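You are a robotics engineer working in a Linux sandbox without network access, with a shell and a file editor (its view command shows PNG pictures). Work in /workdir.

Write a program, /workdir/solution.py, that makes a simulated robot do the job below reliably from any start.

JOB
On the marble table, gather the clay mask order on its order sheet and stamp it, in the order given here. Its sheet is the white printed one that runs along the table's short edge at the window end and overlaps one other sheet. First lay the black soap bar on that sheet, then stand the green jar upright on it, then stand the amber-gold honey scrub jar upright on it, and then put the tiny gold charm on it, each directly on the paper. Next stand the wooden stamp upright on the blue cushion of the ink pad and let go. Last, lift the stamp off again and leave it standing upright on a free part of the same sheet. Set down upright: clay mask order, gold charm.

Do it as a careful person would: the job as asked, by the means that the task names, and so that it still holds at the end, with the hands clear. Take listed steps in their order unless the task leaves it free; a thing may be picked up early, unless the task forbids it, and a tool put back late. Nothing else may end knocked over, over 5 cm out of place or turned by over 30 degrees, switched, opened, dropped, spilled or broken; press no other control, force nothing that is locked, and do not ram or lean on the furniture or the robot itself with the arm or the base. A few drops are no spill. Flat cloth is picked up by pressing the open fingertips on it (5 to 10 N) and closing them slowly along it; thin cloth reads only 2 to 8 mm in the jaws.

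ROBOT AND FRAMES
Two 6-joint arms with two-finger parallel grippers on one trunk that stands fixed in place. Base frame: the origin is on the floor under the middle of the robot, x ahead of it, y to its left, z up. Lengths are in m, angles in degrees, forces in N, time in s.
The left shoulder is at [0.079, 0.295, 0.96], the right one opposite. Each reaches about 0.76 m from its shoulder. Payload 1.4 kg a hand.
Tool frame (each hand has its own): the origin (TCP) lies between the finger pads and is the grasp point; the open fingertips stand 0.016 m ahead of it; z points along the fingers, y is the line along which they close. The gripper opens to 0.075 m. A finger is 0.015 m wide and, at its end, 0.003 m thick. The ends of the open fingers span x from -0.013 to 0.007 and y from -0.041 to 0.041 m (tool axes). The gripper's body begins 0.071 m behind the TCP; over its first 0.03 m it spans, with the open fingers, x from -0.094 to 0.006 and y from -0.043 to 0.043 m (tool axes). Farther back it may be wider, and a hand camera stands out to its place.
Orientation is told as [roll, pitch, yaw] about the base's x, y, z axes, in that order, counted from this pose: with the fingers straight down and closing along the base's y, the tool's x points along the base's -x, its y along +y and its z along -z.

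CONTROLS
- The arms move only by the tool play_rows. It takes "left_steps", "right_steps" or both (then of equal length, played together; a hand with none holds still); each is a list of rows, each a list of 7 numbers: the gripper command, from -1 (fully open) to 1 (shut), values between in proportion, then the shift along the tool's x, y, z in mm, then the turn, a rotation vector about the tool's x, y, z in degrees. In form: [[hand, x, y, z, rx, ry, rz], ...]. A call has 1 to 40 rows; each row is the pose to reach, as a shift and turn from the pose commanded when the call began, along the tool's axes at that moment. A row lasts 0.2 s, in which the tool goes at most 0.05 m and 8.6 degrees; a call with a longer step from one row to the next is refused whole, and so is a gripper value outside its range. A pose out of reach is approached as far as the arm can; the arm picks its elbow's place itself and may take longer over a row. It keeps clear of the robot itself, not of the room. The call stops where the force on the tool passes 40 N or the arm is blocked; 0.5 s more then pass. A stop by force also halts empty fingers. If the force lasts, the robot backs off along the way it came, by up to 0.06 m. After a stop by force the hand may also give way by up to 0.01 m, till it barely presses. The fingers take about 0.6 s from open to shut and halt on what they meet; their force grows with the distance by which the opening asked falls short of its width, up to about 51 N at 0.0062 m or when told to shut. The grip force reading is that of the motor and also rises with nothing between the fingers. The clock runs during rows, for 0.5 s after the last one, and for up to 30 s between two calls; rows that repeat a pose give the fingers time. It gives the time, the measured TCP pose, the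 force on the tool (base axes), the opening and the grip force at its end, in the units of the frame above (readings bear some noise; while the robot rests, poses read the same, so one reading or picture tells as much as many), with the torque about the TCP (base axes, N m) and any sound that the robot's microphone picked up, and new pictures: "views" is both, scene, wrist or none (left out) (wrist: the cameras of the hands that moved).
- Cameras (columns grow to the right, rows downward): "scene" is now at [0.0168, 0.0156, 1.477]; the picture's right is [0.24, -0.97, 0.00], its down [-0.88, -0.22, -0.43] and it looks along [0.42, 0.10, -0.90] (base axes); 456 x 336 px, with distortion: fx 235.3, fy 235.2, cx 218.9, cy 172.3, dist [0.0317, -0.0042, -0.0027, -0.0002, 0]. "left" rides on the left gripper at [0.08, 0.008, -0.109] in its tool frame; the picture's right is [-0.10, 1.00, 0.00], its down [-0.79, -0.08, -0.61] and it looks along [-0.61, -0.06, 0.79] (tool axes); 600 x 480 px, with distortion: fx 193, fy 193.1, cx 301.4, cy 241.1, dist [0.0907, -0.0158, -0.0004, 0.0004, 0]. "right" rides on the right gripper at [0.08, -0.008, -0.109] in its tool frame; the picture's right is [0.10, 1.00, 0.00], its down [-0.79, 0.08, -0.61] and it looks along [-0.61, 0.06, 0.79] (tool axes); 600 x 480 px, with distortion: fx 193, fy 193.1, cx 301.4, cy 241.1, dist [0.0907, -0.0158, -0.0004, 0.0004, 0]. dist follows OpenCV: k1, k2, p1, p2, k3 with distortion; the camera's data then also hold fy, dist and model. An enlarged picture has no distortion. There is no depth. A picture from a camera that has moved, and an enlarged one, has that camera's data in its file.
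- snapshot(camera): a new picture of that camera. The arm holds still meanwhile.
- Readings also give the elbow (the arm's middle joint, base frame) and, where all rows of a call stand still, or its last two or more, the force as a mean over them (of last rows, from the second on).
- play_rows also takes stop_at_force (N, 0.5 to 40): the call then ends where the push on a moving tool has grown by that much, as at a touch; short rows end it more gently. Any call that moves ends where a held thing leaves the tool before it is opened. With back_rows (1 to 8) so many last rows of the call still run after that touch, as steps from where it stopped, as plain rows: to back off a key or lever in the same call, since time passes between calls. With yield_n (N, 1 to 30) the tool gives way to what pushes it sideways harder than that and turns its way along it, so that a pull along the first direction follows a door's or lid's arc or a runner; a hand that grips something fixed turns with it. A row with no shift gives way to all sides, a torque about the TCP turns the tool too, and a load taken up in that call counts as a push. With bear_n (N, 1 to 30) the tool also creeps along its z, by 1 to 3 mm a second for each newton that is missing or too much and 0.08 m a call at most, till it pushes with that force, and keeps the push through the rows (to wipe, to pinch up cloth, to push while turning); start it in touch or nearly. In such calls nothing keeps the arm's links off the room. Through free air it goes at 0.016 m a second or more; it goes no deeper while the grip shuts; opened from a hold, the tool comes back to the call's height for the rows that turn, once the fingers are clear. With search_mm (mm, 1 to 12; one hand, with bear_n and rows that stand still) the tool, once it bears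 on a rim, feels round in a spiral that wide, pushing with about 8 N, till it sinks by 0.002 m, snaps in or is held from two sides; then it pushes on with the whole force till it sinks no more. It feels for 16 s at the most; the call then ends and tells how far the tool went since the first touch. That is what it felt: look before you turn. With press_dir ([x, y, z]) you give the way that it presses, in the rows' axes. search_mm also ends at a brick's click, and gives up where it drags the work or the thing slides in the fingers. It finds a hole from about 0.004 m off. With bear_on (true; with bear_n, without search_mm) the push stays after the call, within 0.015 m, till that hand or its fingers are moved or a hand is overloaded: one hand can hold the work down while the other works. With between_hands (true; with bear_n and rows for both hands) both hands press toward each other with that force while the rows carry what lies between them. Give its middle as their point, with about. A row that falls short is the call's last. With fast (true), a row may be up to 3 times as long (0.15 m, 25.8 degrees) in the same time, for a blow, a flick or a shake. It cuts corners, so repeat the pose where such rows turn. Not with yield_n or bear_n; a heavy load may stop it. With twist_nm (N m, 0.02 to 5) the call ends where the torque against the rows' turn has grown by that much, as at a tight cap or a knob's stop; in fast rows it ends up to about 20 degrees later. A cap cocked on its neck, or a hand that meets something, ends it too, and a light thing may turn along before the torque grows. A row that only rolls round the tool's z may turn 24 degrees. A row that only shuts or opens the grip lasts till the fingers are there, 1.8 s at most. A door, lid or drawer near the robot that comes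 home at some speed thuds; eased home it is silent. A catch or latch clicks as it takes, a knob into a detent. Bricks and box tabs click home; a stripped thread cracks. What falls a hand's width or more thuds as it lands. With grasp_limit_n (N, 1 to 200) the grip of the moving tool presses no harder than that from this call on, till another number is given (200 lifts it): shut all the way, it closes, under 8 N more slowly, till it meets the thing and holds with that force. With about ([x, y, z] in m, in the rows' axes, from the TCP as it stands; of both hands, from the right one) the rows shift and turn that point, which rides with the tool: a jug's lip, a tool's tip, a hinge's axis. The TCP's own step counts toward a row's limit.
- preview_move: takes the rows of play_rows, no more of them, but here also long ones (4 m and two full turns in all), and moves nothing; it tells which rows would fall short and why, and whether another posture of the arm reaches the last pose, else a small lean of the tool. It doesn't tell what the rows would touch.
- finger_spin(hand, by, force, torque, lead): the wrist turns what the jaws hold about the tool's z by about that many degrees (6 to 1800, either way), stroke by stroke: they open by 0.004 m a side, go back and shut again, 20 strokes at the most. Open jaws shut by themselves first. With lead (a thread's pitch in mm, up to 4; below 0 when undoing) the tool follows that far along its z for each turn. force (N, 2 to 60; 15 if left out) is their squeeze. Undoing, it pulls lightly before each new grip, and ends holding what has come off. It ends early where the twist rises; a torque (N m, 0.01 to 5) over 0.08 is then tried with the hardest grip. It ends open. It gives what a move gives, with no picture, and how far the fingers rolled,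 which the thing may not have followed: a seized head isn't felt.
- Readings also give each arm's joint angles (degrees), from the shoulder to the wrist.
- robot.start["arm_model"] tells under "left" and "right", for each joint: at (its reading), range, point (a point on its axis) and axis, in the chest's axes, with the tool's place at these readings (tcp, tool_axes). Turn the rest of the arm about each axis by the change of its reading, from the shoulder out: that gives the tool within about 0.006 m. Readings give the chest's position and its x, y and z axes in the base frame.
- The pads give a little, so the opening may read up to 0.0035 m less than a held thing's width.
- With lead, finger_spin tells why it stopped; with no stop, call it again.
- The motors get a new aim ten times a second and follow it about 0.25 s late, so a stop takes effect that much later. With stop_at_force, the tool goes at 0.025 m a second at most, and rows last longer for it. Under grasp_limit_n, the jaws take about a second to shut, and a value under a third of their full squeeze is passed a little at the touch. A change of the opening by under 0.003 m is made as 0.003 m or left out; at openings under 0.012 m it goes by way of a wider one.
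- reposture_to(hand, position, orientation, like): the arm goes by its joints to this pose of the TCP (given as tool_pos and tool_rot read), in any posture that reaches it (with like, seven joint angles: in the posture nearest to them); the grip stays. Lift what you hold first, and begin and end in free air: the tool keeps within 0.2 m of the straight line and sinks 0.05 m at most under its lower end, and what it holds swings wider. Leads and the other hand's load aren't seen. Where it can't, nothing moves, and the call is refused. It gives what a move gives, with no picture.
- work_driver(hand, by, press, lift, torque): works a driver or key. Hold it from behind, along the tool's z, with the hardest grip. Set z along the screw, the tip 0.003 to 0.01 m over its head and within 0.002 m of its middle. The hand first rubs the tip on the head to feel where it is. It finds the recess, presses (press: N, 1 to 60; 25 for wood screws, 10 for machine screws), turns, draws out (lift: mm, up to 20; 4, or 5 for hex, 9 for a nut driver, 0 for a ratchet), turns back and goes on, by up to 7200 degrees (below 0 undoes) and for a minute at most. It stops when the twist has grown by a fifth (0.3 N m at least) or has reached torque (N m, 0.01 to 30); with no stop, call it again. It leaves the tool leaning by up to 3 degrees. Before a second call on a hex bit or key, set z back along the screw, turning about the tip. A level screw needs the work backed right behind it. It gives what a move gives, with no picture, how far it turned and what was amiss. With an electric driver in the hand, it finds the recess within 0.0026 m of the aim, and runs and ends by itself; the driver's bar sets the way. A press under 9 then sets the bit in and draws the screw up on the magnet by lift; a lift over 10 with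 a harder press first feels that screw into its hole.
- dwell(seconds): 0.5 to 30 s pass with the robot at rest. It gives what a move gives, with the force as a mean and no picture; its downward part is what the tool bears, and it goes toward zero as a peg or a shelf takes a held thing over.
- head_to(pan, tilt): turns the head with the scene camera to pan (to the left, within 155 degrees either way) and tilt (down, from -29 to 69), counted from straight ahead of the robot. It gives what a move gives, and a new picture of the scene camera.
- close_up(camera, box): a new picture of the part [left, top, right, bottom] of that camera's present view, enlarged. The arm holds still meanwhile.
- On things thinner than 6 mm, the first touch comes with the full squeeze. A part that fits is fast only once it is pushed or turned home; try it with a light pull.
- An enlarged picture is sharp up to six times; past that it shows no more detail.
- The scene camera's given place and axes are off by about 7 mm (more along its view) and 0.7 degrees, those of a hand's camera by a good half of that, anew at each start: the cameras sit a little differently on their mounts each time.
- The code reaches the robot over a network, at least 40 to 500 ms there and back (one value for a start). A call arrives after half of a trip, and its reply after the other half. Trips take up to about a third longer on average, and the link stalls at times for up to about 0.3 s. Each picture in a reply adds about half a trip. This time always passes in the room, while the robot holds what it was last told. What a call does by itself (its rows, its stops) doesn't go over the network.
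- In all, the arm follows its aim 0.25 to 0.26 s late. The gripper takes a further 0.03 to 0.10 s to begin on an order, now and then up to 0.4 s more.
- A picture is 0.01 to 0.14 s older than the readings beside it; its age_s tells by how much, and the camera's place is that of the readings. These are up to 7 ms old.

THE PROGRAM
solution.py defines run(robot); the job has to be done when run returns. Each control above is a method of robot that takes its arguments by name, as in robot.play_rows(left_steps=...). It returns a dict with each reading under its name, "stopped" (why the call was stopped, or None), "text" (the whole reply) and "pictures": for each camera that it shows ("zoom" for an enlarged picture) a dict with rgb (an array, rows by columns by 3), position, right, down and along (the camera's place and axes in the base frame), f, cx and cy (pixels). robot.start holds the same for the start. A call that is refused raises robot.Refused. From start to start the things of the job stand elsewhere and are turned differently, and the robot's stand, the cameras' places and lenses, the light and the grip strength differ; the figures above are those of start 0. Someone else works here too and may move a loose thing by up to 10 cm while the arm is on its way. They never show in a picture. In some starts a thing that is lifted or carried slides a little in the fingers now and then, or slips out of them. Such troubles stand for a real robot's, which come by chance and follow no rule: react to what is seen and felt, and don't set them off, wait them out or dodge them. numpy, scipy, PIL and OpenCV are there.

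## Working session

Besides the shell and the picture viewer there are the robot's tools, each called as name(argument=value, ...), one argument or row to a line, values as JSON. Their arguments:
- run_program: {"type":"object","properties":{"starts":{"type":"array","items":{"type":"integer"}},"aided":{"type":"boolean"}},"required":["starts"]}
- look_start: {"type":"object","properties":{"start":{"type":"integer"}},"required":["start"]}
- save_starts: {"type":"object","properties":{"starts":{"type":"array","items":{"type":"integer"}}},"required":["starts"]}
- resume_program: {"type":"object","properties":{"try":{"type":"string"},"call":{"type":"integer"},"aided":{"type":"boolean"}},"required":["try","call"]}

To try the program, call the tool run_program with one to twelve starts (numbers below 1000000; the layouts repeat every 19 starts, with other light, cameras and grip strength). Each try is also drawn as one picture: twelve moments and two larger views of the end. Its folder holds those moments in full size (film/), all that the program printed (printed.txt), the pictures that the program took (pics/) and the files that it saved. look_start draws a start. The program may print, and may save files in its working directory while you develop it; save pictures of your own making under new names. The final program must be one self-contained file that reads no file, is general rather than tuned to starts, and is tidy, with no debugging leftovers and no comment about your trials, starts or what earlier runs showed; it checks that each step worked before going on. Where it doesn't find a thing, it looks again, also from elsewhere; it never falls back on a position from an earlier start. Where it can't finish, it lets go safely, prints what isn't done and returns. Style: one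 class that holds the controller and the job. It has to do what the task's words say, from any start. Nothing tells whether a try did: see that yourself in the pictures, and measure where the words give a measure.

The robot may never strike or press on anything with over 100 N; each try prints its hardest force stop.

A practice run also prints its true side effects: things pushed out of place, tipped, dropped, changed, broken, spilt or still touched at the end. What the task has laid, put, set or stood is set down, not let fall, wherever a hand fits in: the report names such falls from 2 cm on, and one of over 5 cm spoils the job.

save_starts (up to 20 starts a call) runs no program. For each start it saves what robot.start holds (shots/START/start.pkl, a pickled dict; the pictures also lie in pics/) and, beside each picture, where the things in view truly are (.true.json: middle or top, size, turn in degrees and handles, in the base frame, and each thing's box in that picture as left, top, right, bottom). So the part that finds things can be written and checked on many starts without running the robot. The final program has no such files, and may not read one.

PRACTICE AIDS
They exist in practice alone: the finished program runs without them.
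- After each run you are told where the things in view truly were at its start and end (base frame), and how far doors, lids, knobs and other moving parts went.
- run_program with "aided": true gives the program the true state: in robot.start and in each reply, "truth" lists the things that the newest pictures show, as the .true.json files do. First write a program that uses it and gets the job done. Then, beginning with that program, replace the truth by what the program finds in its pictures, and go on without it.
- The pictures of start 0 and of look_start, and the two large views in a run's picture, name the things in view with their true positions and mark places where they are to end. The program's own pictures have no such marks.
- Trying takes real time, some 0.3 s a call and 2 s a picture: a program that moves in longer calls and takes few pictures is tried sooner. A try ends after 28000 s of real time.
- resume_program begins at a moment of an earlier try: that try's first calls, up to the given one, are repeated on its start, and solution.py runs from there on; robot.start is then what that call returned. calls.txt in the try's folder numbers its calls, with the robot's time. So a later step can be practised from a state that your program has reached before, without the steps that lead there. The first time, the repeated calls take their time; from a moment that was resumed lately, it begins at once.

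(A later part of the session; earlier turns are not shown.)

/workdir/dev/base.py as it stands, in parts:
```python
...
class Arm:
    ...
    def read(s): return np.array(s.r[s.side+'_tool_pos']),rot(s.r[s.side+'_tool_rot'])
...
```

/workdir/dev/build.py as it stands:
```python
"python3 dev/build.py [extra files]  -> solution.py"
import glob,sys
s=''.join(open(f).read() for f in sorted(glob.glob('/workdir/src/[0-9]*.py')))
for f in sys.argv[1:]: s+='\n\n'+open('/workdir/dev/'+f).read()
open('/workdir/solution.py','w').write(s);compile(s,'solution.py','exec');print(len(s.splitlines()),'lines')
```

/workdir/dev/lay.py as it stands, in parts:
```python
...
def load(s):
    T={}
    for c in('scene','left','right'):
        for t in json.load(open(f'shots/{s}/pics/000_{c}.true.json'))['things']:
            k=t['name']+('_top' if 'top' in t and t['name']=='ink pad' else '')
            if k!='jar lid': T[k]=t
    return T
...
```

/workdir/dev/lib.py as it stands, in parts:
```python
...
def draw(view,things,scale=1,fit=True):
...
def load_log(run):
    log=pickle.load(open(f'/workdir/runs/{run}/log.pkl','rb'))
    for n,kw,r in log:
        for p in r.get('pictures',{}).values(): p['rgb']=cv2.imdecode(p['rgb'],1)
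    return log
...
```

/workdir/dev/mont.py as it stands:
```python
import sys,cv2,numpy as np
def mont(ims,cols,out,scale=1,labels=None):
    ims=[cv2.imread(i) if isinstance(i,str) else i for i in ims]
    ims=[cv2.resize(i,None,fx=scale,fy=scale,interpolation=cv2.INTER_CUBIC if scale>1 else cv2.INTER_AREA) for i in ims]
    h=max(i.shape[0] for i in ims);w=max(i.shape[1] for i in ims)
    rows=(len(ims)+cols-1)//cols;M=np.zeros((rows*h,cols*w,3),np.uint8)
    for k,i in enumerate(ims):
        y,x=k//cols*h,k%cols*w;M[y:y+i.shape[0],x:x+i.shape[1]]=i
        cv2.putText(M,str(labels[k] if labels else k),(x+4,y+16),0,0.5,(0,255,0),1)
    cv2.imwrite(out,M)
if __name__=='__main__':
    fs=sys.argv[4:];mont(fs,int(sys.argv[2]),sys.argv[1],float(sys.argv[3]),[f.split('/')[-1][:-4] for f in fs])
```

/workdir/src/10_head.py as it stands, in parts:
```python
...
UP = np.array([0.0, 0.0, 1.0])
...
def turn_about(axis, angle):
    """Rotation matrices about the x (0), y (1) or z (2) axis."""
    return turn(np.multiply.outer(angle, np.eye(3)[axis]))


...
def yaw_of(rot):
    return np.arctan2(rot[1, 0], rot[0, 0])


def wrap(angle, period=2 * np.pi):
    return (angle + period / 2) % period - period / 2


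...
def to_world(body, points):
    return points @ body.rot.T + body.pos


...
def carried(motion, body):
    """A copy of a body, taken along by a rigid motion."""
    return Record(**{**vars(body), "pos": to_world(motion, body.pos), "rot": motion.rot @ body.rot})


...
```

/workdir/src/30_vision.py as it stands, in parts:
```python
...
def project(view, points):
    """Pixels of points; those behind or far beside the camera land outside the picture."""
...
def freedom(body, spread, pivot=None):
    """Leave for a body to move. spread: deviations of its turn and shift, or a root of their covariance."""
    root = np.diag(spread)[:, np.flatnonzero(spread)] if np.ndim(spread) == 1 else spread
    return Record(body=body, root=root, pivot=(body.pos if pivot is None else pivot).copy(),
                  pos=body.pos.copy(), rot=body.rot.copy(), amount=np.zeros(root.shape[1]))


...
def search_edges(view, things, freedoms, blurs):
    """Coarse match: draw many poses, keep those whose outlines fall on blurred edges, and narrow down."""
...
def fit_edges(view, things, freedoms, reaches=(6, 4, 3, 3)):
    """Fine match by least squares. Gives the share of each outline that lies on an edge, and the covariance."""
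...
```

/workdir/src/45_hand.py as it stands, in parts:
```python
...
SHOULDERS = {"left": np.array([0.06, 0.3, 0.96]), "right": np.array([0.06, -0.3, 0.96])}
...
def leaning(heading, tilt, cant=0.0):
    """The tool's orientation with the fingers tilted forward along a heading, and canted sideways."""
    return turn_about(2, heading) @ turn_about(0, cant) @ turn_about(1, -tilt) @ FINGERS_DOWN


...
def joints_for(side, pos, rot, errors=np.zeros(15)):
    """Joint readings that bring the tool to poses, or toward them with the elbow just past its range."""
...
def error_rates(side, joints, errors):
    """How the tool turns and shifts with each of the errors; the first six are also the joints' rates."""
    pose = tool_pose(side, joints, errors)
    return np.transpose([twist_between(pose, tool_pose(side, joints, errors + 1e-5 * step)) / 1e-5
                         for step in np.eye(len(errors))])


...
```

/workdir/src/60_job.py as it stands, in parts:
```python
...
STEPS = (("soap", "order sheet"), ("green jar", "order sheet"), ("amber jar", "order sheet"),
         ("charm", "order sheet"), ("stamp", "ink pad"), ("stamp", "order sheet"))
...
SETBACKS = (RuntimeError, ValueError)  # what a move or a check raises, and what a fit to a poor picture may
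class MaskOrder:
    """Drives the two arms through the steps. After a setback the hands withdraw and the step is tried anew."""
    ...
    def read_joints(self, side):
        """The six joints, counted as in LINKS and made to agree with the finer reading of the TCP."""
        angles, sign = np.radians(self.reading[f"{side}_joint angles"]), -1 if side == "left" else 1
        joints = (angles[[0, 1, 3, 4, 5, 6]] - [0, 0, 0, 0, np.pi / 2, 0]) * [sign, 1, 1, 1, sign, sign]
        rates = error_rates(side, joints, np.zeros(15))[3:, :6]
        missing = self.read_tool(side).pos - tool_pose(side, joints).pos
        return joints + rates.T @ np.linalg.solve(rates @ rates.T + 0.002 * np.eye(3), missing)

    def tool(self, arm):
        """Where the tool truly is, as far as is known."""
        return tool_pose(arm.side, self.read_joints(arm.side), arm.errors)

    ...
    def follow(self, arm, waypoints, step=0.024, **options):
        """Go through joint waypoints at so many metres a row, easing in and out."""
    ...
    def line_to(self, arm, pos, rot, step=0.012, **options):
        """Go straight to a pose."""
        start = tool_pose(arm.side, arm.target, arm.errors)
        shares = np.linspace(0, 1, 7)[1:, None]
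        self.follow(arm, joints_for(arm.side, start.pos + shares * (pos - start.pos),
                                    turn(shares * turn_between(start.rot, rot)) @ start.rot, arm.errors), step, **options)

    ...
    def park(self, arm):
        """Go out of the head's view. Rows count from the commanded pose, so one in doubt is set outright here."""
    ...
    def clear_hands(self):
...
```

```bash
cd /workdir; cat > /tmp/fh.py <<'E'
exec(open('/workdir/dev/lib.py').read())
import collections
G=collections.defaultdict(list);ims=[]
for f in sorted(glob.glob('/workdir/dev/held_*.pkl')):
    for o in pickle.load(open(f,'rb')):
        v=o['view'];v.rgb=v.rgb.astype(np.float32);tool=o['tool'];th=carried(tool,o['held']);t0=np.degrees(np.arccos(th.rot[2,2]));z0=th.pos[2]
        root=np.kron(np.eye(2),tool.rot)*[0.08,0.12,0.08,0.003,0.002,0.003]
        free=freedom(th,root,tool.pos)
        search_edges(v,[th],[free],(3.5,2.5));fit=fit_edges(v,[th],[free])
        H=o['truth']['size'][2];c=to_world(th,np.array([0,0,H/2]));c0=z0+H/2;tz=o['truth']['centre'][2]
        sd=np.sqrt(np.diag(root@fit.covariance@root.T))
        G[th.name].append(f"{o['run'][-3:]} s{fit.support[th.name]:.1f}/{fit.points[th.name]} T{o['truth']['tilt']} was{t0:.0f} est{np.degrees(np.arccos(th.rot[2,2])):.0f} dz{1000*(c0-tz):.0f}>{1000*(c[2]-tz):.0f} sd{np.degrees(sd[:2].max()):.1f}")
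        if th.name==sys.argv[1]:
            im=draw(v,[th],3);p=(project(v,tool.pos)*3).astype(int);ims.append(im[p[1]-190:p[1]+170,p[0]-200:p[0]+200])
for k,v in G.items(): print(k);print('  '+' | '.join(v))
while len(ims)%4: ims.append(0*ims[0])
cv2.imwrite('/workdir/v/crop.png',np.vstack([np.hstack(ims[i:i+4]) for i in range(0,min(len(ims),12),4)]))
E
python3 /tmp/fh.py soap
```

```text
soap
  200 s0.9/92 T0 was1 est2 dz1>2 sd1.4 | 201 s0.8/98 T1 was1 est2 dz-1>-1 sd1.5 | 202 s0.9/92 T3 was2 est8 dz-0>-3 sd0.8 | 203 s1.0/61 T2 was2 est4 dz-1>-1 sd0.9 | 204 s0.8/81 T7 was1 est11 dz4>-2 sd1.1 | 204 s0.9/63 T177 was3 est5 dz-1>-1 sd1.2 | 205 s1.0/67 T1 was1 est8 dz0>-4 sd0.9 | 206 s0.9/62 T1 was1 est5 dz-0>-2 sd0.9 | 207 s0.9/72 T2 was2 est5 dz0>-1 sd0.8 | 208 s1.0/75 T3 was2 est8 dz1>-5 sd1.2 | 209 s1.0/75 T1 was1 est11 dz0>-5 sd1.1
green jar
  200 s0.8/82 T0 was0 est2 dz1>3 sd1.1 | 201 s0.8/94 T0 was0 est1 dz1>1 sd0.9 | 202 s0.8/80 T1 was0 est6 dz2>-1 sd1.2 | 203 s0.9/87 T0 was0 est2 dz1>3 sd1.0 | 204 s0.9/92 T1 was1 est2 dz1>2 sd0.9 | 205 s0.9/85 T1 was1 est2 dz1>2 sd1.2 | 206 s0.9/86 T0 was0 est2 dz1>3 sd1.1 | 207 s0.9/89 T1 was1 est2 dz2>2 sd1.1 | 208 s0.8/70 T1 was1 est4 dz-1>-1 sd1.5 | 209 s0.9/80 T1 was0 est2 dz1>3 sd1.0
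amber jar
  200 s0.8/86 T0 was0 est1 dz-0>2 sd1.2 | 201 s0.9/91 T0 was1 est1 dz-0>1 sd1.9 | 202 s0.7/84 T0 was0 est3 dz0>2 sd1.2 | 203 s0.7/88 T1 was1 est13 dz-1>4 sd1.7 | 204 s0.8/91 T0 was0 est2 dz0>2 sd1.1 | 205 s0.7/86 T1 was1 est3 dz1>3 sd1.2 | 206 s0.8/80 T1 was0 est1 dz-1>2 sd1.3 | 207 s0.8/87 T0 was1 est2 dz0>3 sd1.2 | 208 s0.8/87 T1 was1 est2 dz-0>0 sd2.4 | 209 s0.8/86 T1 was1 est2 dz0>3 sd1.1
charm
  200 s0.0/0 T1 was1 est1 dz3>3 sd6.4 | 201 s0.1/11 T68 was1 est1 dz-1>-0 sd6.3 | 201 s0.0/0 T101 was0 est0 dz6>6 sd5.9 | 202 s0.0/6 T2 was0 est0 dz0>1 sd6.9 | 203 s0.0/0 T1 was1 est1 dz4>4 sd5.9 | 204 s0.0/6 T4 was1 est1 dz-1>-1 sd6.8 | 205 s0.0/0 T1 was1 est1 dz0>0 sd6.9 | 206 s0.0/0 T0 was1 est1 dz0>0 sd6.5 | 207 s0.0/0 T1 was0 est0 dz1>1 sd6.7 | 208 s0.0/0 T1 was0 est0 dz1>1 sd6.8 | 209 s0.0/0 T2 was1 est1 dz1>1 sd6.1
stamp
  200 s0.8/94 T1 was1 est1 dz0>-1 sd1.5 | 200 s0.6/82 T4 was0 est4 dz1>-0 sd1.9 | 201 s0.9/90 T1 was0 est2 dz-0>1 sd2.3 | 201 s0.5/91 T1 was1 est0 dz-0>-1 sd2.4 | 201 s0.8/87 T0 was1 est0 dz-1>-1 sd2.0 | 201 s0.7/95 T0 was1 est0 dz-1>-1 sd2.2 | 202 s0.9/64 T1 was0 est0 dz2>1 sd1.5 | 202 s0.8/83 T2 was1 est2 dz-2>-0 sd1.8 | 203 s0.7/70 T1 was0 est1 dz2>1 sd1.5 | 203 s0.8/80 T1 was0 est1 dz-1>0 sd1.5 | 204 s0.7/79 T1 was0 est1 dz1>-1 sd2.5 | 204 s0.7/86 T2 was0 est1 dz-2>-1 sd1.9 | 205 s0.7/75 T1 was0 est0 dz0>1 sd2.0 | 205 s0.8/82 T1 was0 est1 dz-0>0 sd1.5 | 206 s0.7/70 T1 was0 est0 dz-1>-0 sd1.6 | 206 s0.8/71 T4 was1 est1 dz-1>-1 sd2.2 | 207 s0.8/48 T1 was0 est1 dz1>0 sd1.5 | 207 s0.7/92 T2 was0 est2 dz-2>-1 sd1.6 | 208 s0.9/95 T1 was1 est1 dz-1>-0 sd1.6 | 208 s0.7/92 T2 was1 est1 dz-1>-0 sd2.1 | 209 s0.7/65 T0 was0 est1 dz0>-0 sd1.8 | 209 s0.8/64 T1 was1 est2 dz-1>0 sd2.1
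```

View /workdir/v/crop.png

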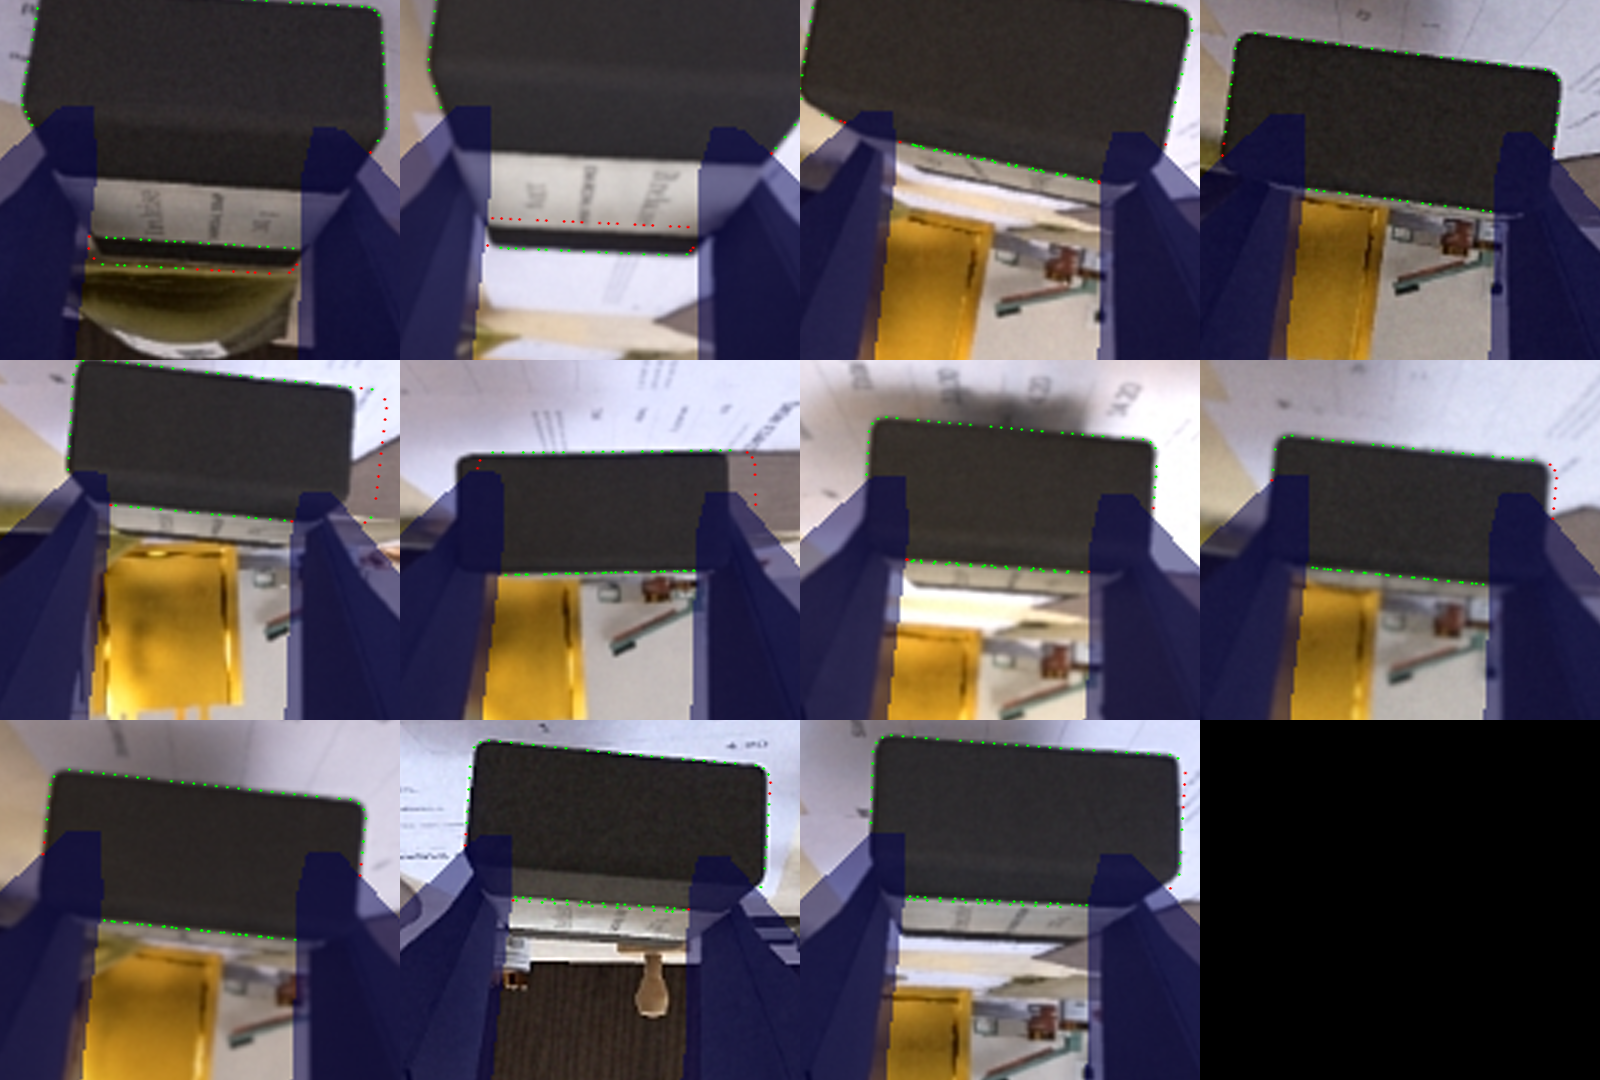

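```bash
cd /workdir; cat > /tmp/fh.py <<'E'
exec(open('/workdir/dev/lib.py').read())
ims=[]
for f in sorted(glob.glob('/workdir/dev/held_*.pkl')):
    for o in pickle.load(open(f,'rb')):
        if o['held'].name!='soap': continue
        v=o['view'];v.rgb=v.rgb.astype(np.float32);tool=o['tool'];th=carried(tool,o['held']);r0=np.degrees(np.arcsin(th.rot[2,1]));z0=th.pos[2];y0=yaw_of(th.rot)
        root=np.kron(np.eye(2),th.rot)*[0.08,0.01,0.1,0.005,0.003,0.003]
        free=freedom(th,root,tool.pos)
        search_edges(v,[th],[free],(7,5,3.5,2.5));fit=fit_edges(v,[th],[free])
        H=o['truth']['size'][2];c=to_world(th,np.array([0,0,H/2]));c0=z0+H/2;tz=o['truth']['centre'][2]
        sg=np.sign(th.rot[:,1]@tool.rot[:,1])
        print(f"{o['run'][-3:]} s{fit.support[th.name]:.1f}/{fit.points[th.name]} T{o['truth']['tilt']} cant{sg*np.degrees(np.arcsin(tool.rot[2,1])):.1f} roll {r0:.1f}>{np.degrees(np.arcsin(th.rot[2,1])):.1f} dz{1000*(c0-tz):.0f}>{1000*(c[2]-tz):.0f} w{o['w']} yawerr {np.degrees(wrap(y0-np.radians(o['truth']['yaw']),np.pi)):.0f}>{np.degrees(wrap(yaw_of(th.rot)-np.radians(o['truth']['yaw']),np.pi)):.0f}",(free.amount*[4.6,.6,5.7,5,3,3]).round(1))
E
python3 /tmp/fh.py
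```

```text
200 s0.8/95 T0 cant-0.7 roll -0.5>-0.1 dz1>2 w0.0554 yawerr -2>1 [ 0.4 -0.1  2.8 -0.3  0.4  0.2]
201 s0.8/100 T1 cant-0.1 roll -0.5>-1.1 dz-1>-1 w0.0554 yawerr -4>-1 [-0.6  0.2  2.7 -0.4  2.   0. ]
202 s0.7/101 T3 cant-6.6 roll 0.6>1.3 dz-0>-5 w0.0577 yawerr -9>0 [ 0.4 -0.2  8.8 -0.5 -2.6 -4.3]
203 s0.9/74 T2 cant-3.3 roll 0.5>-0.3 dz-1>-1 w0.0566 yawerr -6>-1 [-0.9  0.4  4.2  2.5 -2.1 -0.2]
204 s0.4/78 T7 cant-6.4 roll -0.1>-1.9 dz4>-4 w0.0543 yawerr -1>1 [-1.8 -0.2  2.1 -7.5 -1.4 -7.1]
204 s0.9/57 T177 cant7.3 roll 1.8>1.4 dz-1>-2 w0.057 yawerr -7>-5 [-0.5  0.5  2.   7.7 -2.8 -0.7]
205 s0.6/76 T1 cant0.3 roll 0.1>-0.2 dz0>-4 w0.0549 yawerr -1>-1 [-0.4 -0.  -0.2 -4.   1.2 -4.8]
206 s0.6/64 T1 cant0.5 roll -0.2>-0.5 dz-0>-4 w0.0547 yawerr -1>-1 [ -0.3  -0.6  -0.2 -10.1   0.4  -3.5]
207 s0.9/71 T2 cant-2.1 roll -0.1>-0.6 dz0>-3 w0.0555 yawerr -4>-3 [-0.5  0.5  1.2  7.5  0.9 -2.8]
208 s0.8/78 T3 cant2.2 roll 1.0>1.0 dz1>-2 w0.0546 yawerr 1>-1 [ 0.   0.1 -1.6  0.5  0.2 -3.1]
209 s0.9/77 T1 cant2.4 roll -0.1>0.4 dz0>0 w0.055 yawerr -0>-1 [ 0.5  0.1 -0.8  0.4  0.4 -0.1]
```

```bash
cd /workdir; cat > /tmp/dw.py <<'E'
exec(open('/workdir/dev/lib.py').read())
import re
rows=[]
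for d in sorted(glob.glob('/workdir/runs/0[345]*_start*')):
    try: log=pickle.load(open(d+'/log.pkl','rb'));N=open(d+'/notes.txt').read()
    except Exception: continue
    downs={int(m[1]):float(m[2].split()[2]) for m in re.finditer(r'\[(\d+)\]\s+down soap \[([^\]]*)\]',N)}
    J=MaskOrder.__new__(MaskOrder);J.reading=log[0][2];S=None;side='right';last=None
    for i,(n,kw,r) in enumerate(log):
        J.reading={**J.reading,**r}
        if n=='play_rows': side='left' if 'left_steps' in kw else 'right'
        for t in r.get('truth',[]):
            if t['name']=='soap bar': S=t
        h=J.reading[side+'_tool_pos'][2]*1000
        if i in downs: last=(downs[i],h,S['tilt'])
        if n=='dwell' and kw['seconds']>5 and last: rows.append((round(last[0]+h-last[1],1),last[0],last[2]%180,S['tilt']%180,d[-2:]))
rows.sort();print(' | '.join(f"{a} ({b}) t{c}>{e}" for a,b,c,e,_ in rows))
E
python3 /tmp/dw.py; cat dev/exp.py; cat dev/expsum.py
```

```text
-9.4 (-9.2) t1>1 | -6.2 (-2.6) t1>0 | -4.6 (-3.6) t2>0 | -4.1 (-2.7) t179>0 | -3.6 (0.4) t1>0 | -3.2 (-2.3) t1>0 | -3.0 (-2.4) t2>1 | -2.8 (-2.3) t1>1 | -2.8 (-2.0) t1>0 | -2.3 (-1.7) t0>0 | -2.0 (-0.8) t2>1 | -1.9 (0.7) t2>1 | -1.4 (-0.2) t1>0 | -1.3 (-0.6) t1>0 | -1.3 (1.0) t1>0 | -1.2 (-0.4) t0>0 | -1.2 (-0.4) t1>0 | -1.1 (-0.2) t1>0 | -1.0 (-0.9) t0>0 | -0.9 (-0.0) t1>0 | -0.9 (-0.0) t1>1 | -0.8 (-0.1) t0>0 | -0.8 (0.2) t1>0 | -0.5 (0.5) t1>1 | -0.5 (0.7) t1>1 | -0.4 (0.1) t0>0 | -0.4 (0.7) t1>1 | -0.3 (0.2) t1>2 | -0.3 (0.7) t1>0 | -0.3 (1.0) t1>0 | -0.2 (0.2) t1>1 | -0.2 (0.4) t0>1 | -0.2 (5.1) t6>0 | 0.1 (0.3) t0>0 | 0.2 (1.0) t1>1 | 0.2 (1.1) t2>2 | 0.2 (1.4) t1>1 | 0.2 (2.0) t1>0 | 0.2 (2.6) t2>0 | 0.3 (2.0) t2>0 | 0.4 (0.3) t1>1 | 0.4 (1.6) t1>0 | 0.4 (1.8) t2>0 | 0.5 (1.2) t2>2 | 0.5 (1.9) t2>1 | 0.5 (2.3) t1>7 |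 0.6 (1.7) t1>0 | 0.7 (1.0) t1>1 | 0.9 (1.7) t1>1 | 1.1 (1.7) t2>2 | 1.5 (2.4) t2>1 | 1.6 (2.5) t2>3 | 2.1 (3.1) t2>1 | 2.5 (3.3) t5>5 | 3.7 (7.4) t8>6
RANDOM=[False];_transfers=transfers
def transfers(thing,*a,**k):
    ways=_transfers(thing,*a,**k)
    if RANDOM[0] and len(ways.cost):
        ways.cost=ways.cost+np.random.uniform(0,2.5,5000)[ways.spot]-3*np.linalg.norm(ways.place-thing.pos,axis=1)
    return ways
TN={'soap':'soap bar','green jar':'clay mask jar','amber jar':'scrub jar','charm':'small gold charm','stamp':'rubber stamp','sheet':'clay mask order sheet'}
TRIALS=[('stamp',m) for m in 'CBCBCBCB']+[('charm',m) for m in 'CBCBCB']
class Exp(MaskOrder):
    T={};mode='B';rec=None;home=None
    def call(s,c,**k):
        r=super().call(c,**k)
        for t in r.get('truth',[]): s.T[t['name']]=t
        return r
    def mark(s,tag,arm,pos):
        if s.rec is not None:
            t=s.T[TN[s.rec['name']]];s.rec['marks'].append((tag,float(round(1000*(s.tool(arm).pos-pos)[2],1)),t['centre'],t['tilt'],s.T[TN['sheet']]['own_corners']))
    def touch_down(s,arm,pos,rot):
        if not arm.held or arm.held.name=='soap': return super().touch_down(arm,pos,rot)
        s.descend(arm,pos,rot,[0.016,0.008]);s.mark('pre',arm,pos)
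        s.line_to(arm,pos+(0.001 if s.mode=='C' else 0)*UP,rot,0.004);s.mark('at',arm,pos)
        if s.mode=='B':
            s.press(arm,pos,rot,0.002+max(s.tool(arm).pos[2]-pos[2],0));s.mark('press',arm,pos)
    def surface(s,name): return (s.home,[]) if name=='home' else super().surface(name)
    def grasp(s,arm,name,way):
        if name=='charm' and s.home is None: s.home=Record(name='home',pos=s.things[name].pos.copy(),rot=np.eye(3),solids=[block(0.07,0.07,-0.0002,0.0)])
        super().grasp(arm,name,way)
    def go_home(s):
        GRIPS['charm'].floor=0.0025;s.mode='B';thing=s.things['charm'];others={k:v for k,v in s.things.items() if k!='charm'};found=[]
        for arm in s.arms:
            grips=grips_on(thing,arm,s.obstacles(others),s.random)
            if len(grips.cost): found.append(transfers(thing,arm,grips,s.home,[],s.obstacles(others),s.random))
        ways=Record(**{key:np.concatenate([vars(w)[key] for w in found]) for key in vars(found[0])});way=subset(ways,ways.cost.argmin())
        arm=next(a for a in s.arms if a.side==way.side)
        try: s.approach(arm,'charm',way,False);s.grasp(arm,'charm',way);s.put(arm,'home',way,True)
        except SETBACKS as e: print('home',e)
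        GRIPS['charm'].floor=0.0;s.clear_hands();s.survey()
        if s.T[TN['charm']]['tilt']>3: print('home tilt',s.T[TN['charm']]['tilt'])
    def work(s):
        super().work();RANDOM[0]=True;s.out=[]
        for name,mode in TRIALS:
            if name=='charm' and s.stands_on('charm','order sheet'): s.go_home()
            if s.T[TN['charm']]['tilt']>30: break
            s.mode=mode;s.rec=dict(name=name,mode=s.mode,marks=[],before=dict(s.T))
            s.done=[st for st in STEPS if st!=(name,'order sheet')]
            try: s.do_step(name,'order sheet',False)
            except SETBACKS as e: s.rec['err']=str(e)
            s.clear_hands();s.survey();s.rec['after']=dict(s.T);s.out.append(s.rec);s.rec=None
            import pickle;pickle.dump(s.out,open('exp.pkl','wb'))
        s.done=list(STEPS)
def run(robot): Exp(robot).run()
import pickle,glob,sys,numpy as np,collections
TN={'soap':'soap bar','green jar':'clay mask jar','amber jar':'scrub jar','charm':'small gold charm','stamp':'rubber stamp','sheet':'clay mask order sheet'}
G=collections.defaultdict(list)
for pat in sys.argv[1:]:
  for f in sorted(glob.glob(f'/workdir/runs/{pat}*/exp.pkl')):
    for k,r in enumerate(pickle.load(open(f,'rb'))):
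        if 'err' in r or not r['marks']: print(f[14:-8],k,r['name'],r.get('err'));continue
        a=r['after'];t=a[TN[r['name']]];m=r['marks']
        sh=1000*np.linalg.norm(np.array(a[TN['sheet']]['own_corners'])-m[0][4],axis=1).max()
        shp=1000*np.linalg.norm(np.array(m[0][4])-r['before'][TN['sheet']]['own_corners'],axis=1).max()
        gap=1000*(m[-1][2][2]-t['centre'][2]);mv=1000*np.linalg.norm((np.array(m[-1][2])-t['centre'])[:2])
        G[r['name'],r['mode']].append((sh,t['tilt'],gap,mv,m[-1][1],shp))
        if sh>8 or t['tilt']>3 or mv>6 or shp>8: print(f[14:-8],k,r['name'],r['mode'],f"sheet {sh:.0f} (pick {shp:.0f}) tilt {t['tilt']} gap {gap:.0f} moved {mv:.0f} heldtilt {m[-1][3]}",[x[1] for x in m])
for k,v in sorted(G.items()):
    v=np.array(v);print(k,len(v),'sheet mean %.1f >4: %d >8: %d max %.0f | tilt>3: %d | gap'%(v[:,0].mean(),(v[:,0]>4).sum(),(v[:,0]>8).sum(),v[:,0].max(),(v[:,1]>3).sum()),np.percentile(v[:,2],[0,50,90,100]).round(1),'| moved',np.percentile(v[:,3],[50,90,100]).round(1),'| est-gap sd %.1f mean %.1f'%((v[:,4]-v[:,2]).std(),(v[:,4]-v[:,2]).mean()))
```

```bash
cd /workdir; cat > /tmp/j.py <<'E'
exec(open('/workdir/dev/lib.py').read())
log=load_log(sys.argv[1]);s=sys.argv[4]
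for i in range(int(sys.argv[2]),int(sys.argv[3])):
    n,kw,r=log[i]
    if n=='play_rows': print(i,len(kw[s+'_steps']),np.round(kw[s+'_steps'][-1][1:],1).tolist(),'pos',r[s+'_tool_pos'],'J',r[s+'_joint angles'],'F',r[s+'_force'])
E
python3 /tmp/j.py 053_start204 29 51 right; python3 - <<'E'
import pickle
m=pickle.load(open('/workdir/shots/0/start.pkl','rb'))['arm_model']['right']
print([j['range'] for j in m['joints']] if 'joints' in m else m)
E
```

```text
29 26 [-185.1, 464.6, 126.7, -1.1, -46.2, -4.8] pos [0.6784, -0.3126, 0.8733] J [4.9, 65.7, 0.0, 35.1, 44.0, 121.5, 35.4] F [-13.1, -1.8, -2.0]
31 11 [46.8, 11.2, 51.1, 0.9, -0.1, -0.6] pos [0.6881, -0.306, 0.8082] J [5.6, 74.2, 0.0, 33.0, 38.6, 122.6, 35.9] F [-10.1, -1.7, 1.2]
33 6 [16.9, 2.9, 20.0, -0.2, -0.3, -0.3] pos [0.6936, -0.3068, 0.7808] J [5.6, 78.9, 0.0, 29.8, 36.8, 122.8, 35.8] F [-5.0, -0.4, 1.5]
34 3 [14.2, -1.5, 5.3, -0.3, 1.1, -0.5] pos [0.6849, -0.3075, 0.7702] J [5.7, 76.3, 0.0, 37.3, 32.8, 123.1, 35.5] F [-16.3, -2.9, 2.0]
36 7 [-42.0, -6.0, -36.1, 1.0, -1.2, 0.2] pos [0.6859, -0.3079, 0.8038] J [5.7, 74.8, 0.0, 32.6, 39.0, 123.4, 35.5] F [3.3, 0.5, -1.8]
38 5 [37.6, -2.2, 28.3, 1.5, 1.4, -1.6] pos [0.6813, -0.3091, 0.777] J [5.8, 77.6, 0.0, 32.6, 38.0, 124.0, 35.5] F [-3.2, -0.4, 2.6]
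39 3 [-1.4, 6.2, 2.7, -1.3, -0.8, 0.9] pos [0.688, -0.3081, 0.771] J [5.8, 79.2, 0.0, 31.3, 36.3, 123.9, 35.5] F [5.5, 0.9, 0.6]
41 7 [-38.4, -6.0, -38.6, -0.1, -1.0, 0.4] pos [0.6826, -0.3091, 0.8104] J [5.8, 73.7, 0.0, 33.5, 39.7, 124.2, 35.4] F [-0.5, 0.3, -2.4]
43 6 [26.1, 9.2, 28.3, -0.9, 0.3, 0.1] pos [0.6902, -0.3066, 0.7912] J [5.9, 77.0, 0.0, 31.4, 37.3, 123.8, 35.4] F [-6.0, -1.5, 1.8]
44 4 [18.8, -7.7, 12.2, 1.7, 0.8, -1.1] pos [0.6818, -0.3088, 0.7687] J [5.8, 76.6, 0.0, 37.0, 33.6, 124.0, 35.2] F [-11.0, -1.0, 1.6]
46 7 [-43.7, -2.2, -37.8, -0.8, -0.8, 1.4] pos [0.6888, -0.3085, 0.8183] J [5.8, 74.8, 0.0, 29.7, 41.2, 124.0, 35.5] F [7.2, 0.7, -1.7]
48 6 [45.4, -3.7, 36.2, 0.7, 2.2, -2.0] pos [0.6769, -0.3098, 0.7696] J [5.7, 76.0, 0.0, 37.4, 34.9, 123.7, 35.0] F [-2.7, -0.8, 1.5]
49 5 [-31.3, 9.7, -12.9, -2.1, -3.0, 2.9] pos [0.693, -0.3084, 0.7859] J [5.6, 78.0, 0.0, 30.8, 36.4, 123.5, 35.1] F [12.0, 1.5, -2.4]
{'at': [-28.26, 5.11, 0.0, 97.39, 77.32, 90.61, -28.3], 'range': [[-148.0, 173.0], [-88.0, 118.0], [0.0, 0.0], [2.0, 175.0], [-88.0, 88.0], [2.0, 178.0], [-118.0, 118.0]], 'point': [[0.06, -0.3, -0.0409], [0.0776, -0.3094, 0.0], [0.0776, -0.3094, 0.0], [0.0984, -0.3206, 0.2629], [0.3205, -0.44, 0.2685], [0.3555, -0.4588, 0.1946], [0.3206, -0.4405, 0.1592]], 'axis': [[0.0, 0.0, 1.0], [0.4734, 0.8808, 0.0], [0.0, 0.0, 0.0], [0.4734, 0.8808, 0.0], [0.4734, 0.8808, 0.0], [-0.8808, 0.4734, -0.0031], [-0.0023, -0.0108, -0.9999]], 'slides': [False, False, False, False, False, False, False], 'tcp': [0.2763, -0.4419, 0.0283], 'tool_axes': [[-1.0, -0.0007, 0.0023], [-0.0007, 0.9999, -0.0108], [-0.0023, -0.0108, -0.9999]]}
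```

```bash
cd /workdir; cat > /tmp/el.py <<'E'
exec(open('/workdir/dev/lib.py').read())
import re,collections
G=collections.defaultdict(list)
for d in sorted(glob.glob('/workdir/runs/0[345]*_start*')):
    try: log=pickle.load(open(d+'/log.pkl','rb'));N=open(d+'/notes.txt').read()
    except Exception: continue
    for m in re.finditer(r'\[(\d+)\]\s+(at|down) (\D+) \[([^\]]*)\]',N):
        i=int(m[1]);e=np.array(m[4].split(),float)
        k=max(j for j in range(i+1) if log[j][0]=='play_rows');side='left' if 'left_steps' in log[k][1] else 'right'
        el=log[k][2][side+'_joint angles'][3];G[m[2],min(int(el//10*10),70)].append(np.r_[np.hypot(*e[:2]),e[2]])
for k,v in sorted(G.items()):
    v=np.array(v);print(k,len(v),'xy',np.percentile(v[:,0],[50,90,100]).round(1),'z',np.percentile(v[:,1],[0,10,50,90,100]).round(1))
E
python3 /tmp/el.py
```

```text
('at', 20) 6 xy [ 4.9 15.7 24.3] z [  5.1   7.2  58.7 200.3 237.2]
('at', 30) 21 xy [ 5.  12.7 50.6] z [ -5.7  -3.9   0.2  10.  297.1]
('at', 40) 25 xy [1.9 3.6 5.2] z [-5.3 -1.3  1.   4.4  5.9]
('at', 50) 22 xy [1.5 2.2 2.8] z [-1.  -1.   0.   3.6  5.7]
('at', 60) 53 xy [1.9 3.8 5.4] z [-4.1 -1.6  0.   3.8  7.4]
('at', 70) 230 xy [  1.3   4.1 216.3] z [ -2.8  -0.9   0.7   4.2 100.9]
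('down', 40) 10 xy [2.6 4.4 5.3] z [1.  1.  1.6 2.4 3.1]
('down', 50) 48 xy [2.4 4.6 5.9] z [-9.2 -0.2  1.2  3.6 11.1]
('down', 60) 80 xy [1.8 3.5 5.9] z [-2.6 -1.   0.2  2.   4.7]
('down', 70) 160 xy [ 1.8  4.8 11. ] z [-3.8 -1.6 -0.2  1.8  8.9]
```

```bash
cd /workdir; cat > dev/exp5.py <<'E'
class Exp(MaskOrder):
    lam=0
    def descend(s,arm,pos,rot,heights):
        for height in heights:
            joints=s.read_joints(arm.side);lag=arm.target-joints
            if s.lam>0:
                R=error_rates(arm.side,joints,arm.errors)[:,:6]*np.repeat([0.15,1],3)[:,None];A=R.T@R
                lag=np.linalg.solve(A+s.lam**2*np.eye(6),A@lag)
            arm.bias=arm.bias+lag
            if s.lam<0: arm.bias*=min(1,0.04/np.abs(arm.bias).max())
            else: arm.bias=np.clip(arm.bias,-0.03,0.03)
            arm.target=joints
            s.line_to(arm,pos+height*UP,rot,0.008)
    def work(s):
        s.clear_hands();arm=s.arms[1];rng=np.random.default_rng(1);res={}
        for k in range(12):
            el=np.radians([35,36,38,40,44,60][k%6]);rot=leaning(rng.uniform(-0.6,0.6),np.radians(rng.uniform(40,52)));b=rng.uniform(-0.5,0.0)
            P=SHOULDERS['right']+np.outer(np.arange(0.4,0.75,0.0005),[np.cos(b),np.sin(b),0])+[0,0,-0.12]
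            rot=turn_about(2,b)@rot;q=joints_for('right',P,np.tile(rot,(len(P),1,1)));pos=P[np.abs(q[:,2]-el).argmin()];line=f'{np.degrees(el):.0f}'
            for s.lam in (0,0.04,0.08,-1):
                arm.bias=np.zeros(6)
                try:
                    s.follow(arm,[joints_for('right',pos+0.1*UP-0.1*np.array([np.cos(b),np.sin(b),0]),rot)]);s.follow(arm,[joints_for('right',pos+0.1*UP,rot)])
                    s.descend(arm,pos,rot,[0.035,0.009,0.001]);e=(s.tool(arm).pos-pos-0.001*UP)@turn_about(2,b)*1000
                    line+=f" | {e[0]:5.1f} {e[2]:5.1f} e{s.reading['right_joint angles'][3]:.0f} b{np.abs(arm.bias).max():.3f}";res.setdefault(s.lam,[]).append(np.linalg.norm(e))
                except SETBACKS as x: line+=' | '+str(x)[-20:];s.park(arm)
            print(line)
        print({k:(round(float(np.mean(v)),1),round(float(np.max(v)),1)) for k,v in res.items()});s.done=list(STEPS)
def run(robot): Exp(robot).run()
E
python3 dev/build.py exp5.py
```

```text
1487 lines
```

run_program(
  starts=[204],
  aided=true,
)

```text
start 204: the program ran to its end; ended at 495 s after 244 calls; force stops 0; side effects: none; picture: runs/054_start204/film.png
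truly, at the start (base frame, m): soap bar middle [0.69, -0.313, 0.772], turned 134.0 degrees; clay mask order sheet middle [0.599, -0.014, 0.76], its own corners [[0.571, 0.165, 0.76], [0.42, 0.02, 0.76], [0.626, -0.194, 0.76], [0.777, -0.048, 0.76]], 100% lying open; clay mask jar middle [0.495, -0.127, 0.784], turned -135.0 degrees; scrub jar middle [0.431, -0.064, 0.786], turned -135.0 degrees; small gold charm middle [0.701, -0.18, 0.769], turned 96.0 degrees; rubber stamp middle [0.416, 0.25, 0.798], turned 125.0 degrees; ink pad top [0.244, 0.153, 0.774], turned -105.0 degrees; ink pad middle [0.279, 0.144, 0.768], turned -105.0 degrees; jar lid middle [0.431, -0.064, 0.809], turned -135.0 degrees; jar lid middle [0.495, -0.127, 0.805], turned -135.0 degrees; jar lid middle [0.491, 0.301, 0.807], turned -120.0 degrees; cream jar middle [0.491, 0.301, 0.785], turned -120.0 degrees
truly, at the end (base frame, m): soap bar middle [0.69, -0.313, 0.772], turned 134.0 degrees; clay mask order sheet middle [0.599, -0.014, 0.76], its own corners [[0.571, 0.165, 0.76], [0.42, 0.02, 0.76], [0.626, -0.194, 0.76], [0.777, -0.048, 0.76]], 100% lying open; clay mask jar middle [0.495, -0.127, 0.784], turned -135.0 degrees; scrub jar middle [0.431, -0.064, 0.786], turned -135.0 degrees; small gold charm middle [0.701, -0.18, 0.769], turned 96.0 degrees; rubber stamp middle [0.416, 0.25, 0.798], turned 125.0 degrees; ink pad top [0.244, 0.153, 0.774], turned -105.0 degrees; packed mailer middle [0.89, -0.231, 0.782], turned -135.0 degrees; jar lid middle [0.495, -0.127, 0.805], turned -135.0 degrees; jar lid middle [0.431, -0.064, 0.809], turned -135.0 degrees; jar lid middle [0.491, 0.301, 0.807], turned -120.0 degrees; cream jar middle [0.491, 0.301, 0.785], turned -120.0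 degrees; bath salts order sheet middle [0.75, 0.054, 0.76], its own corners [[0.716, -0.124, 0.76], [0.93, 0.082, 0.76], [0.784, 0.233, 0.76], [0.57, 0.027, 0.76]], 100% lying open; ink pad middle [0.279, 0.144, 0.768], turned -105.0 degrees
35 |  -5.6 -11.8 e38 b0.014 |   0.6   4.9 e35 b0.013 |  -2.0  -8.7 e34 b0.004 |  -3.0   0.5 e38 b0.027
36 |  -4.1  -0.9 e38 b0.013 |   4.5   4.4 e35 b0.016 |   0.5  -3.7 e36 b0.007 |   0.1   4.7 e37 b0.012
38 |  -0.2   0.0 e40 b0.006 |   2.4   4.3 e39 b0.015 |   1.4   0.8 e37 b0.009 |   1.2   1.5 e37 b0.008
40 |  -2.0  -5.1 e40 b0.011 |  -0.5  -3.1 e40 b0.005 |   1.7  -3.9 e40 b0.015 |  -0.9  -0.3 e41 b0.003
44 |   2.4   0.9 e43 b0.007 |   0.1   1.0 e44 b0.009 |  -0.3   0.4 e44 b0.005 |  -0.2  -2.7 e43 b0.008
60 |  -0.6  -3.2 e59 b0.011 |  -0.0  -1.4 e60 b0.008 |  -1.5  -2.0 e60 b0.007 |   0.2  -1.4 e60 b0.016
35 |  -4.1 -10.3 e36 b0.006 |  -1.3   7.6 e35 b0.013 |   2.9  11.0 e34 b0.008 |   0.3   5.9 e35 b0.036
36 |  -0.1   0.3 e38 b0.020 |   3.2  12.7 e34 b0.016 |   0.6  -1.9 e35 b0.009 |  -3.8   5.3 e40 b0.040
38 |   0.2  -7.0 e37 b0.011 |   0.5  -1.4 e39 b0.008 |  -1.5  -3.9 e39 b0.004 |   1.2   2.8 e38 b0.006
40 |   0.1  -2.6 e40 b0.010 |  -3.5 -10.3 e40 b0.011 |   4.8   6.0 e39 b0.009 |   3.2   1.9 e39 b0.006
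44 |   0.2  -0.6 e44 b0.005 |  -1.0   0.9 e44 b0.006 |  -0.5  -1.5 e45 b0.007 |   0.6  -2.5 e44 b0.005
60 |   4.4   5.2 e59 b0.017 |   0.4   0.3 e60 b0.016 |   0.0   1.7 e59 b0.005 |  -0.1   0.7 e61 b0.023
{0: (5.0, 13.1), 0.04: (4.9, 13.1), 0.08: (4.3, 11.4), -1: (3.2, 6.5)}
```

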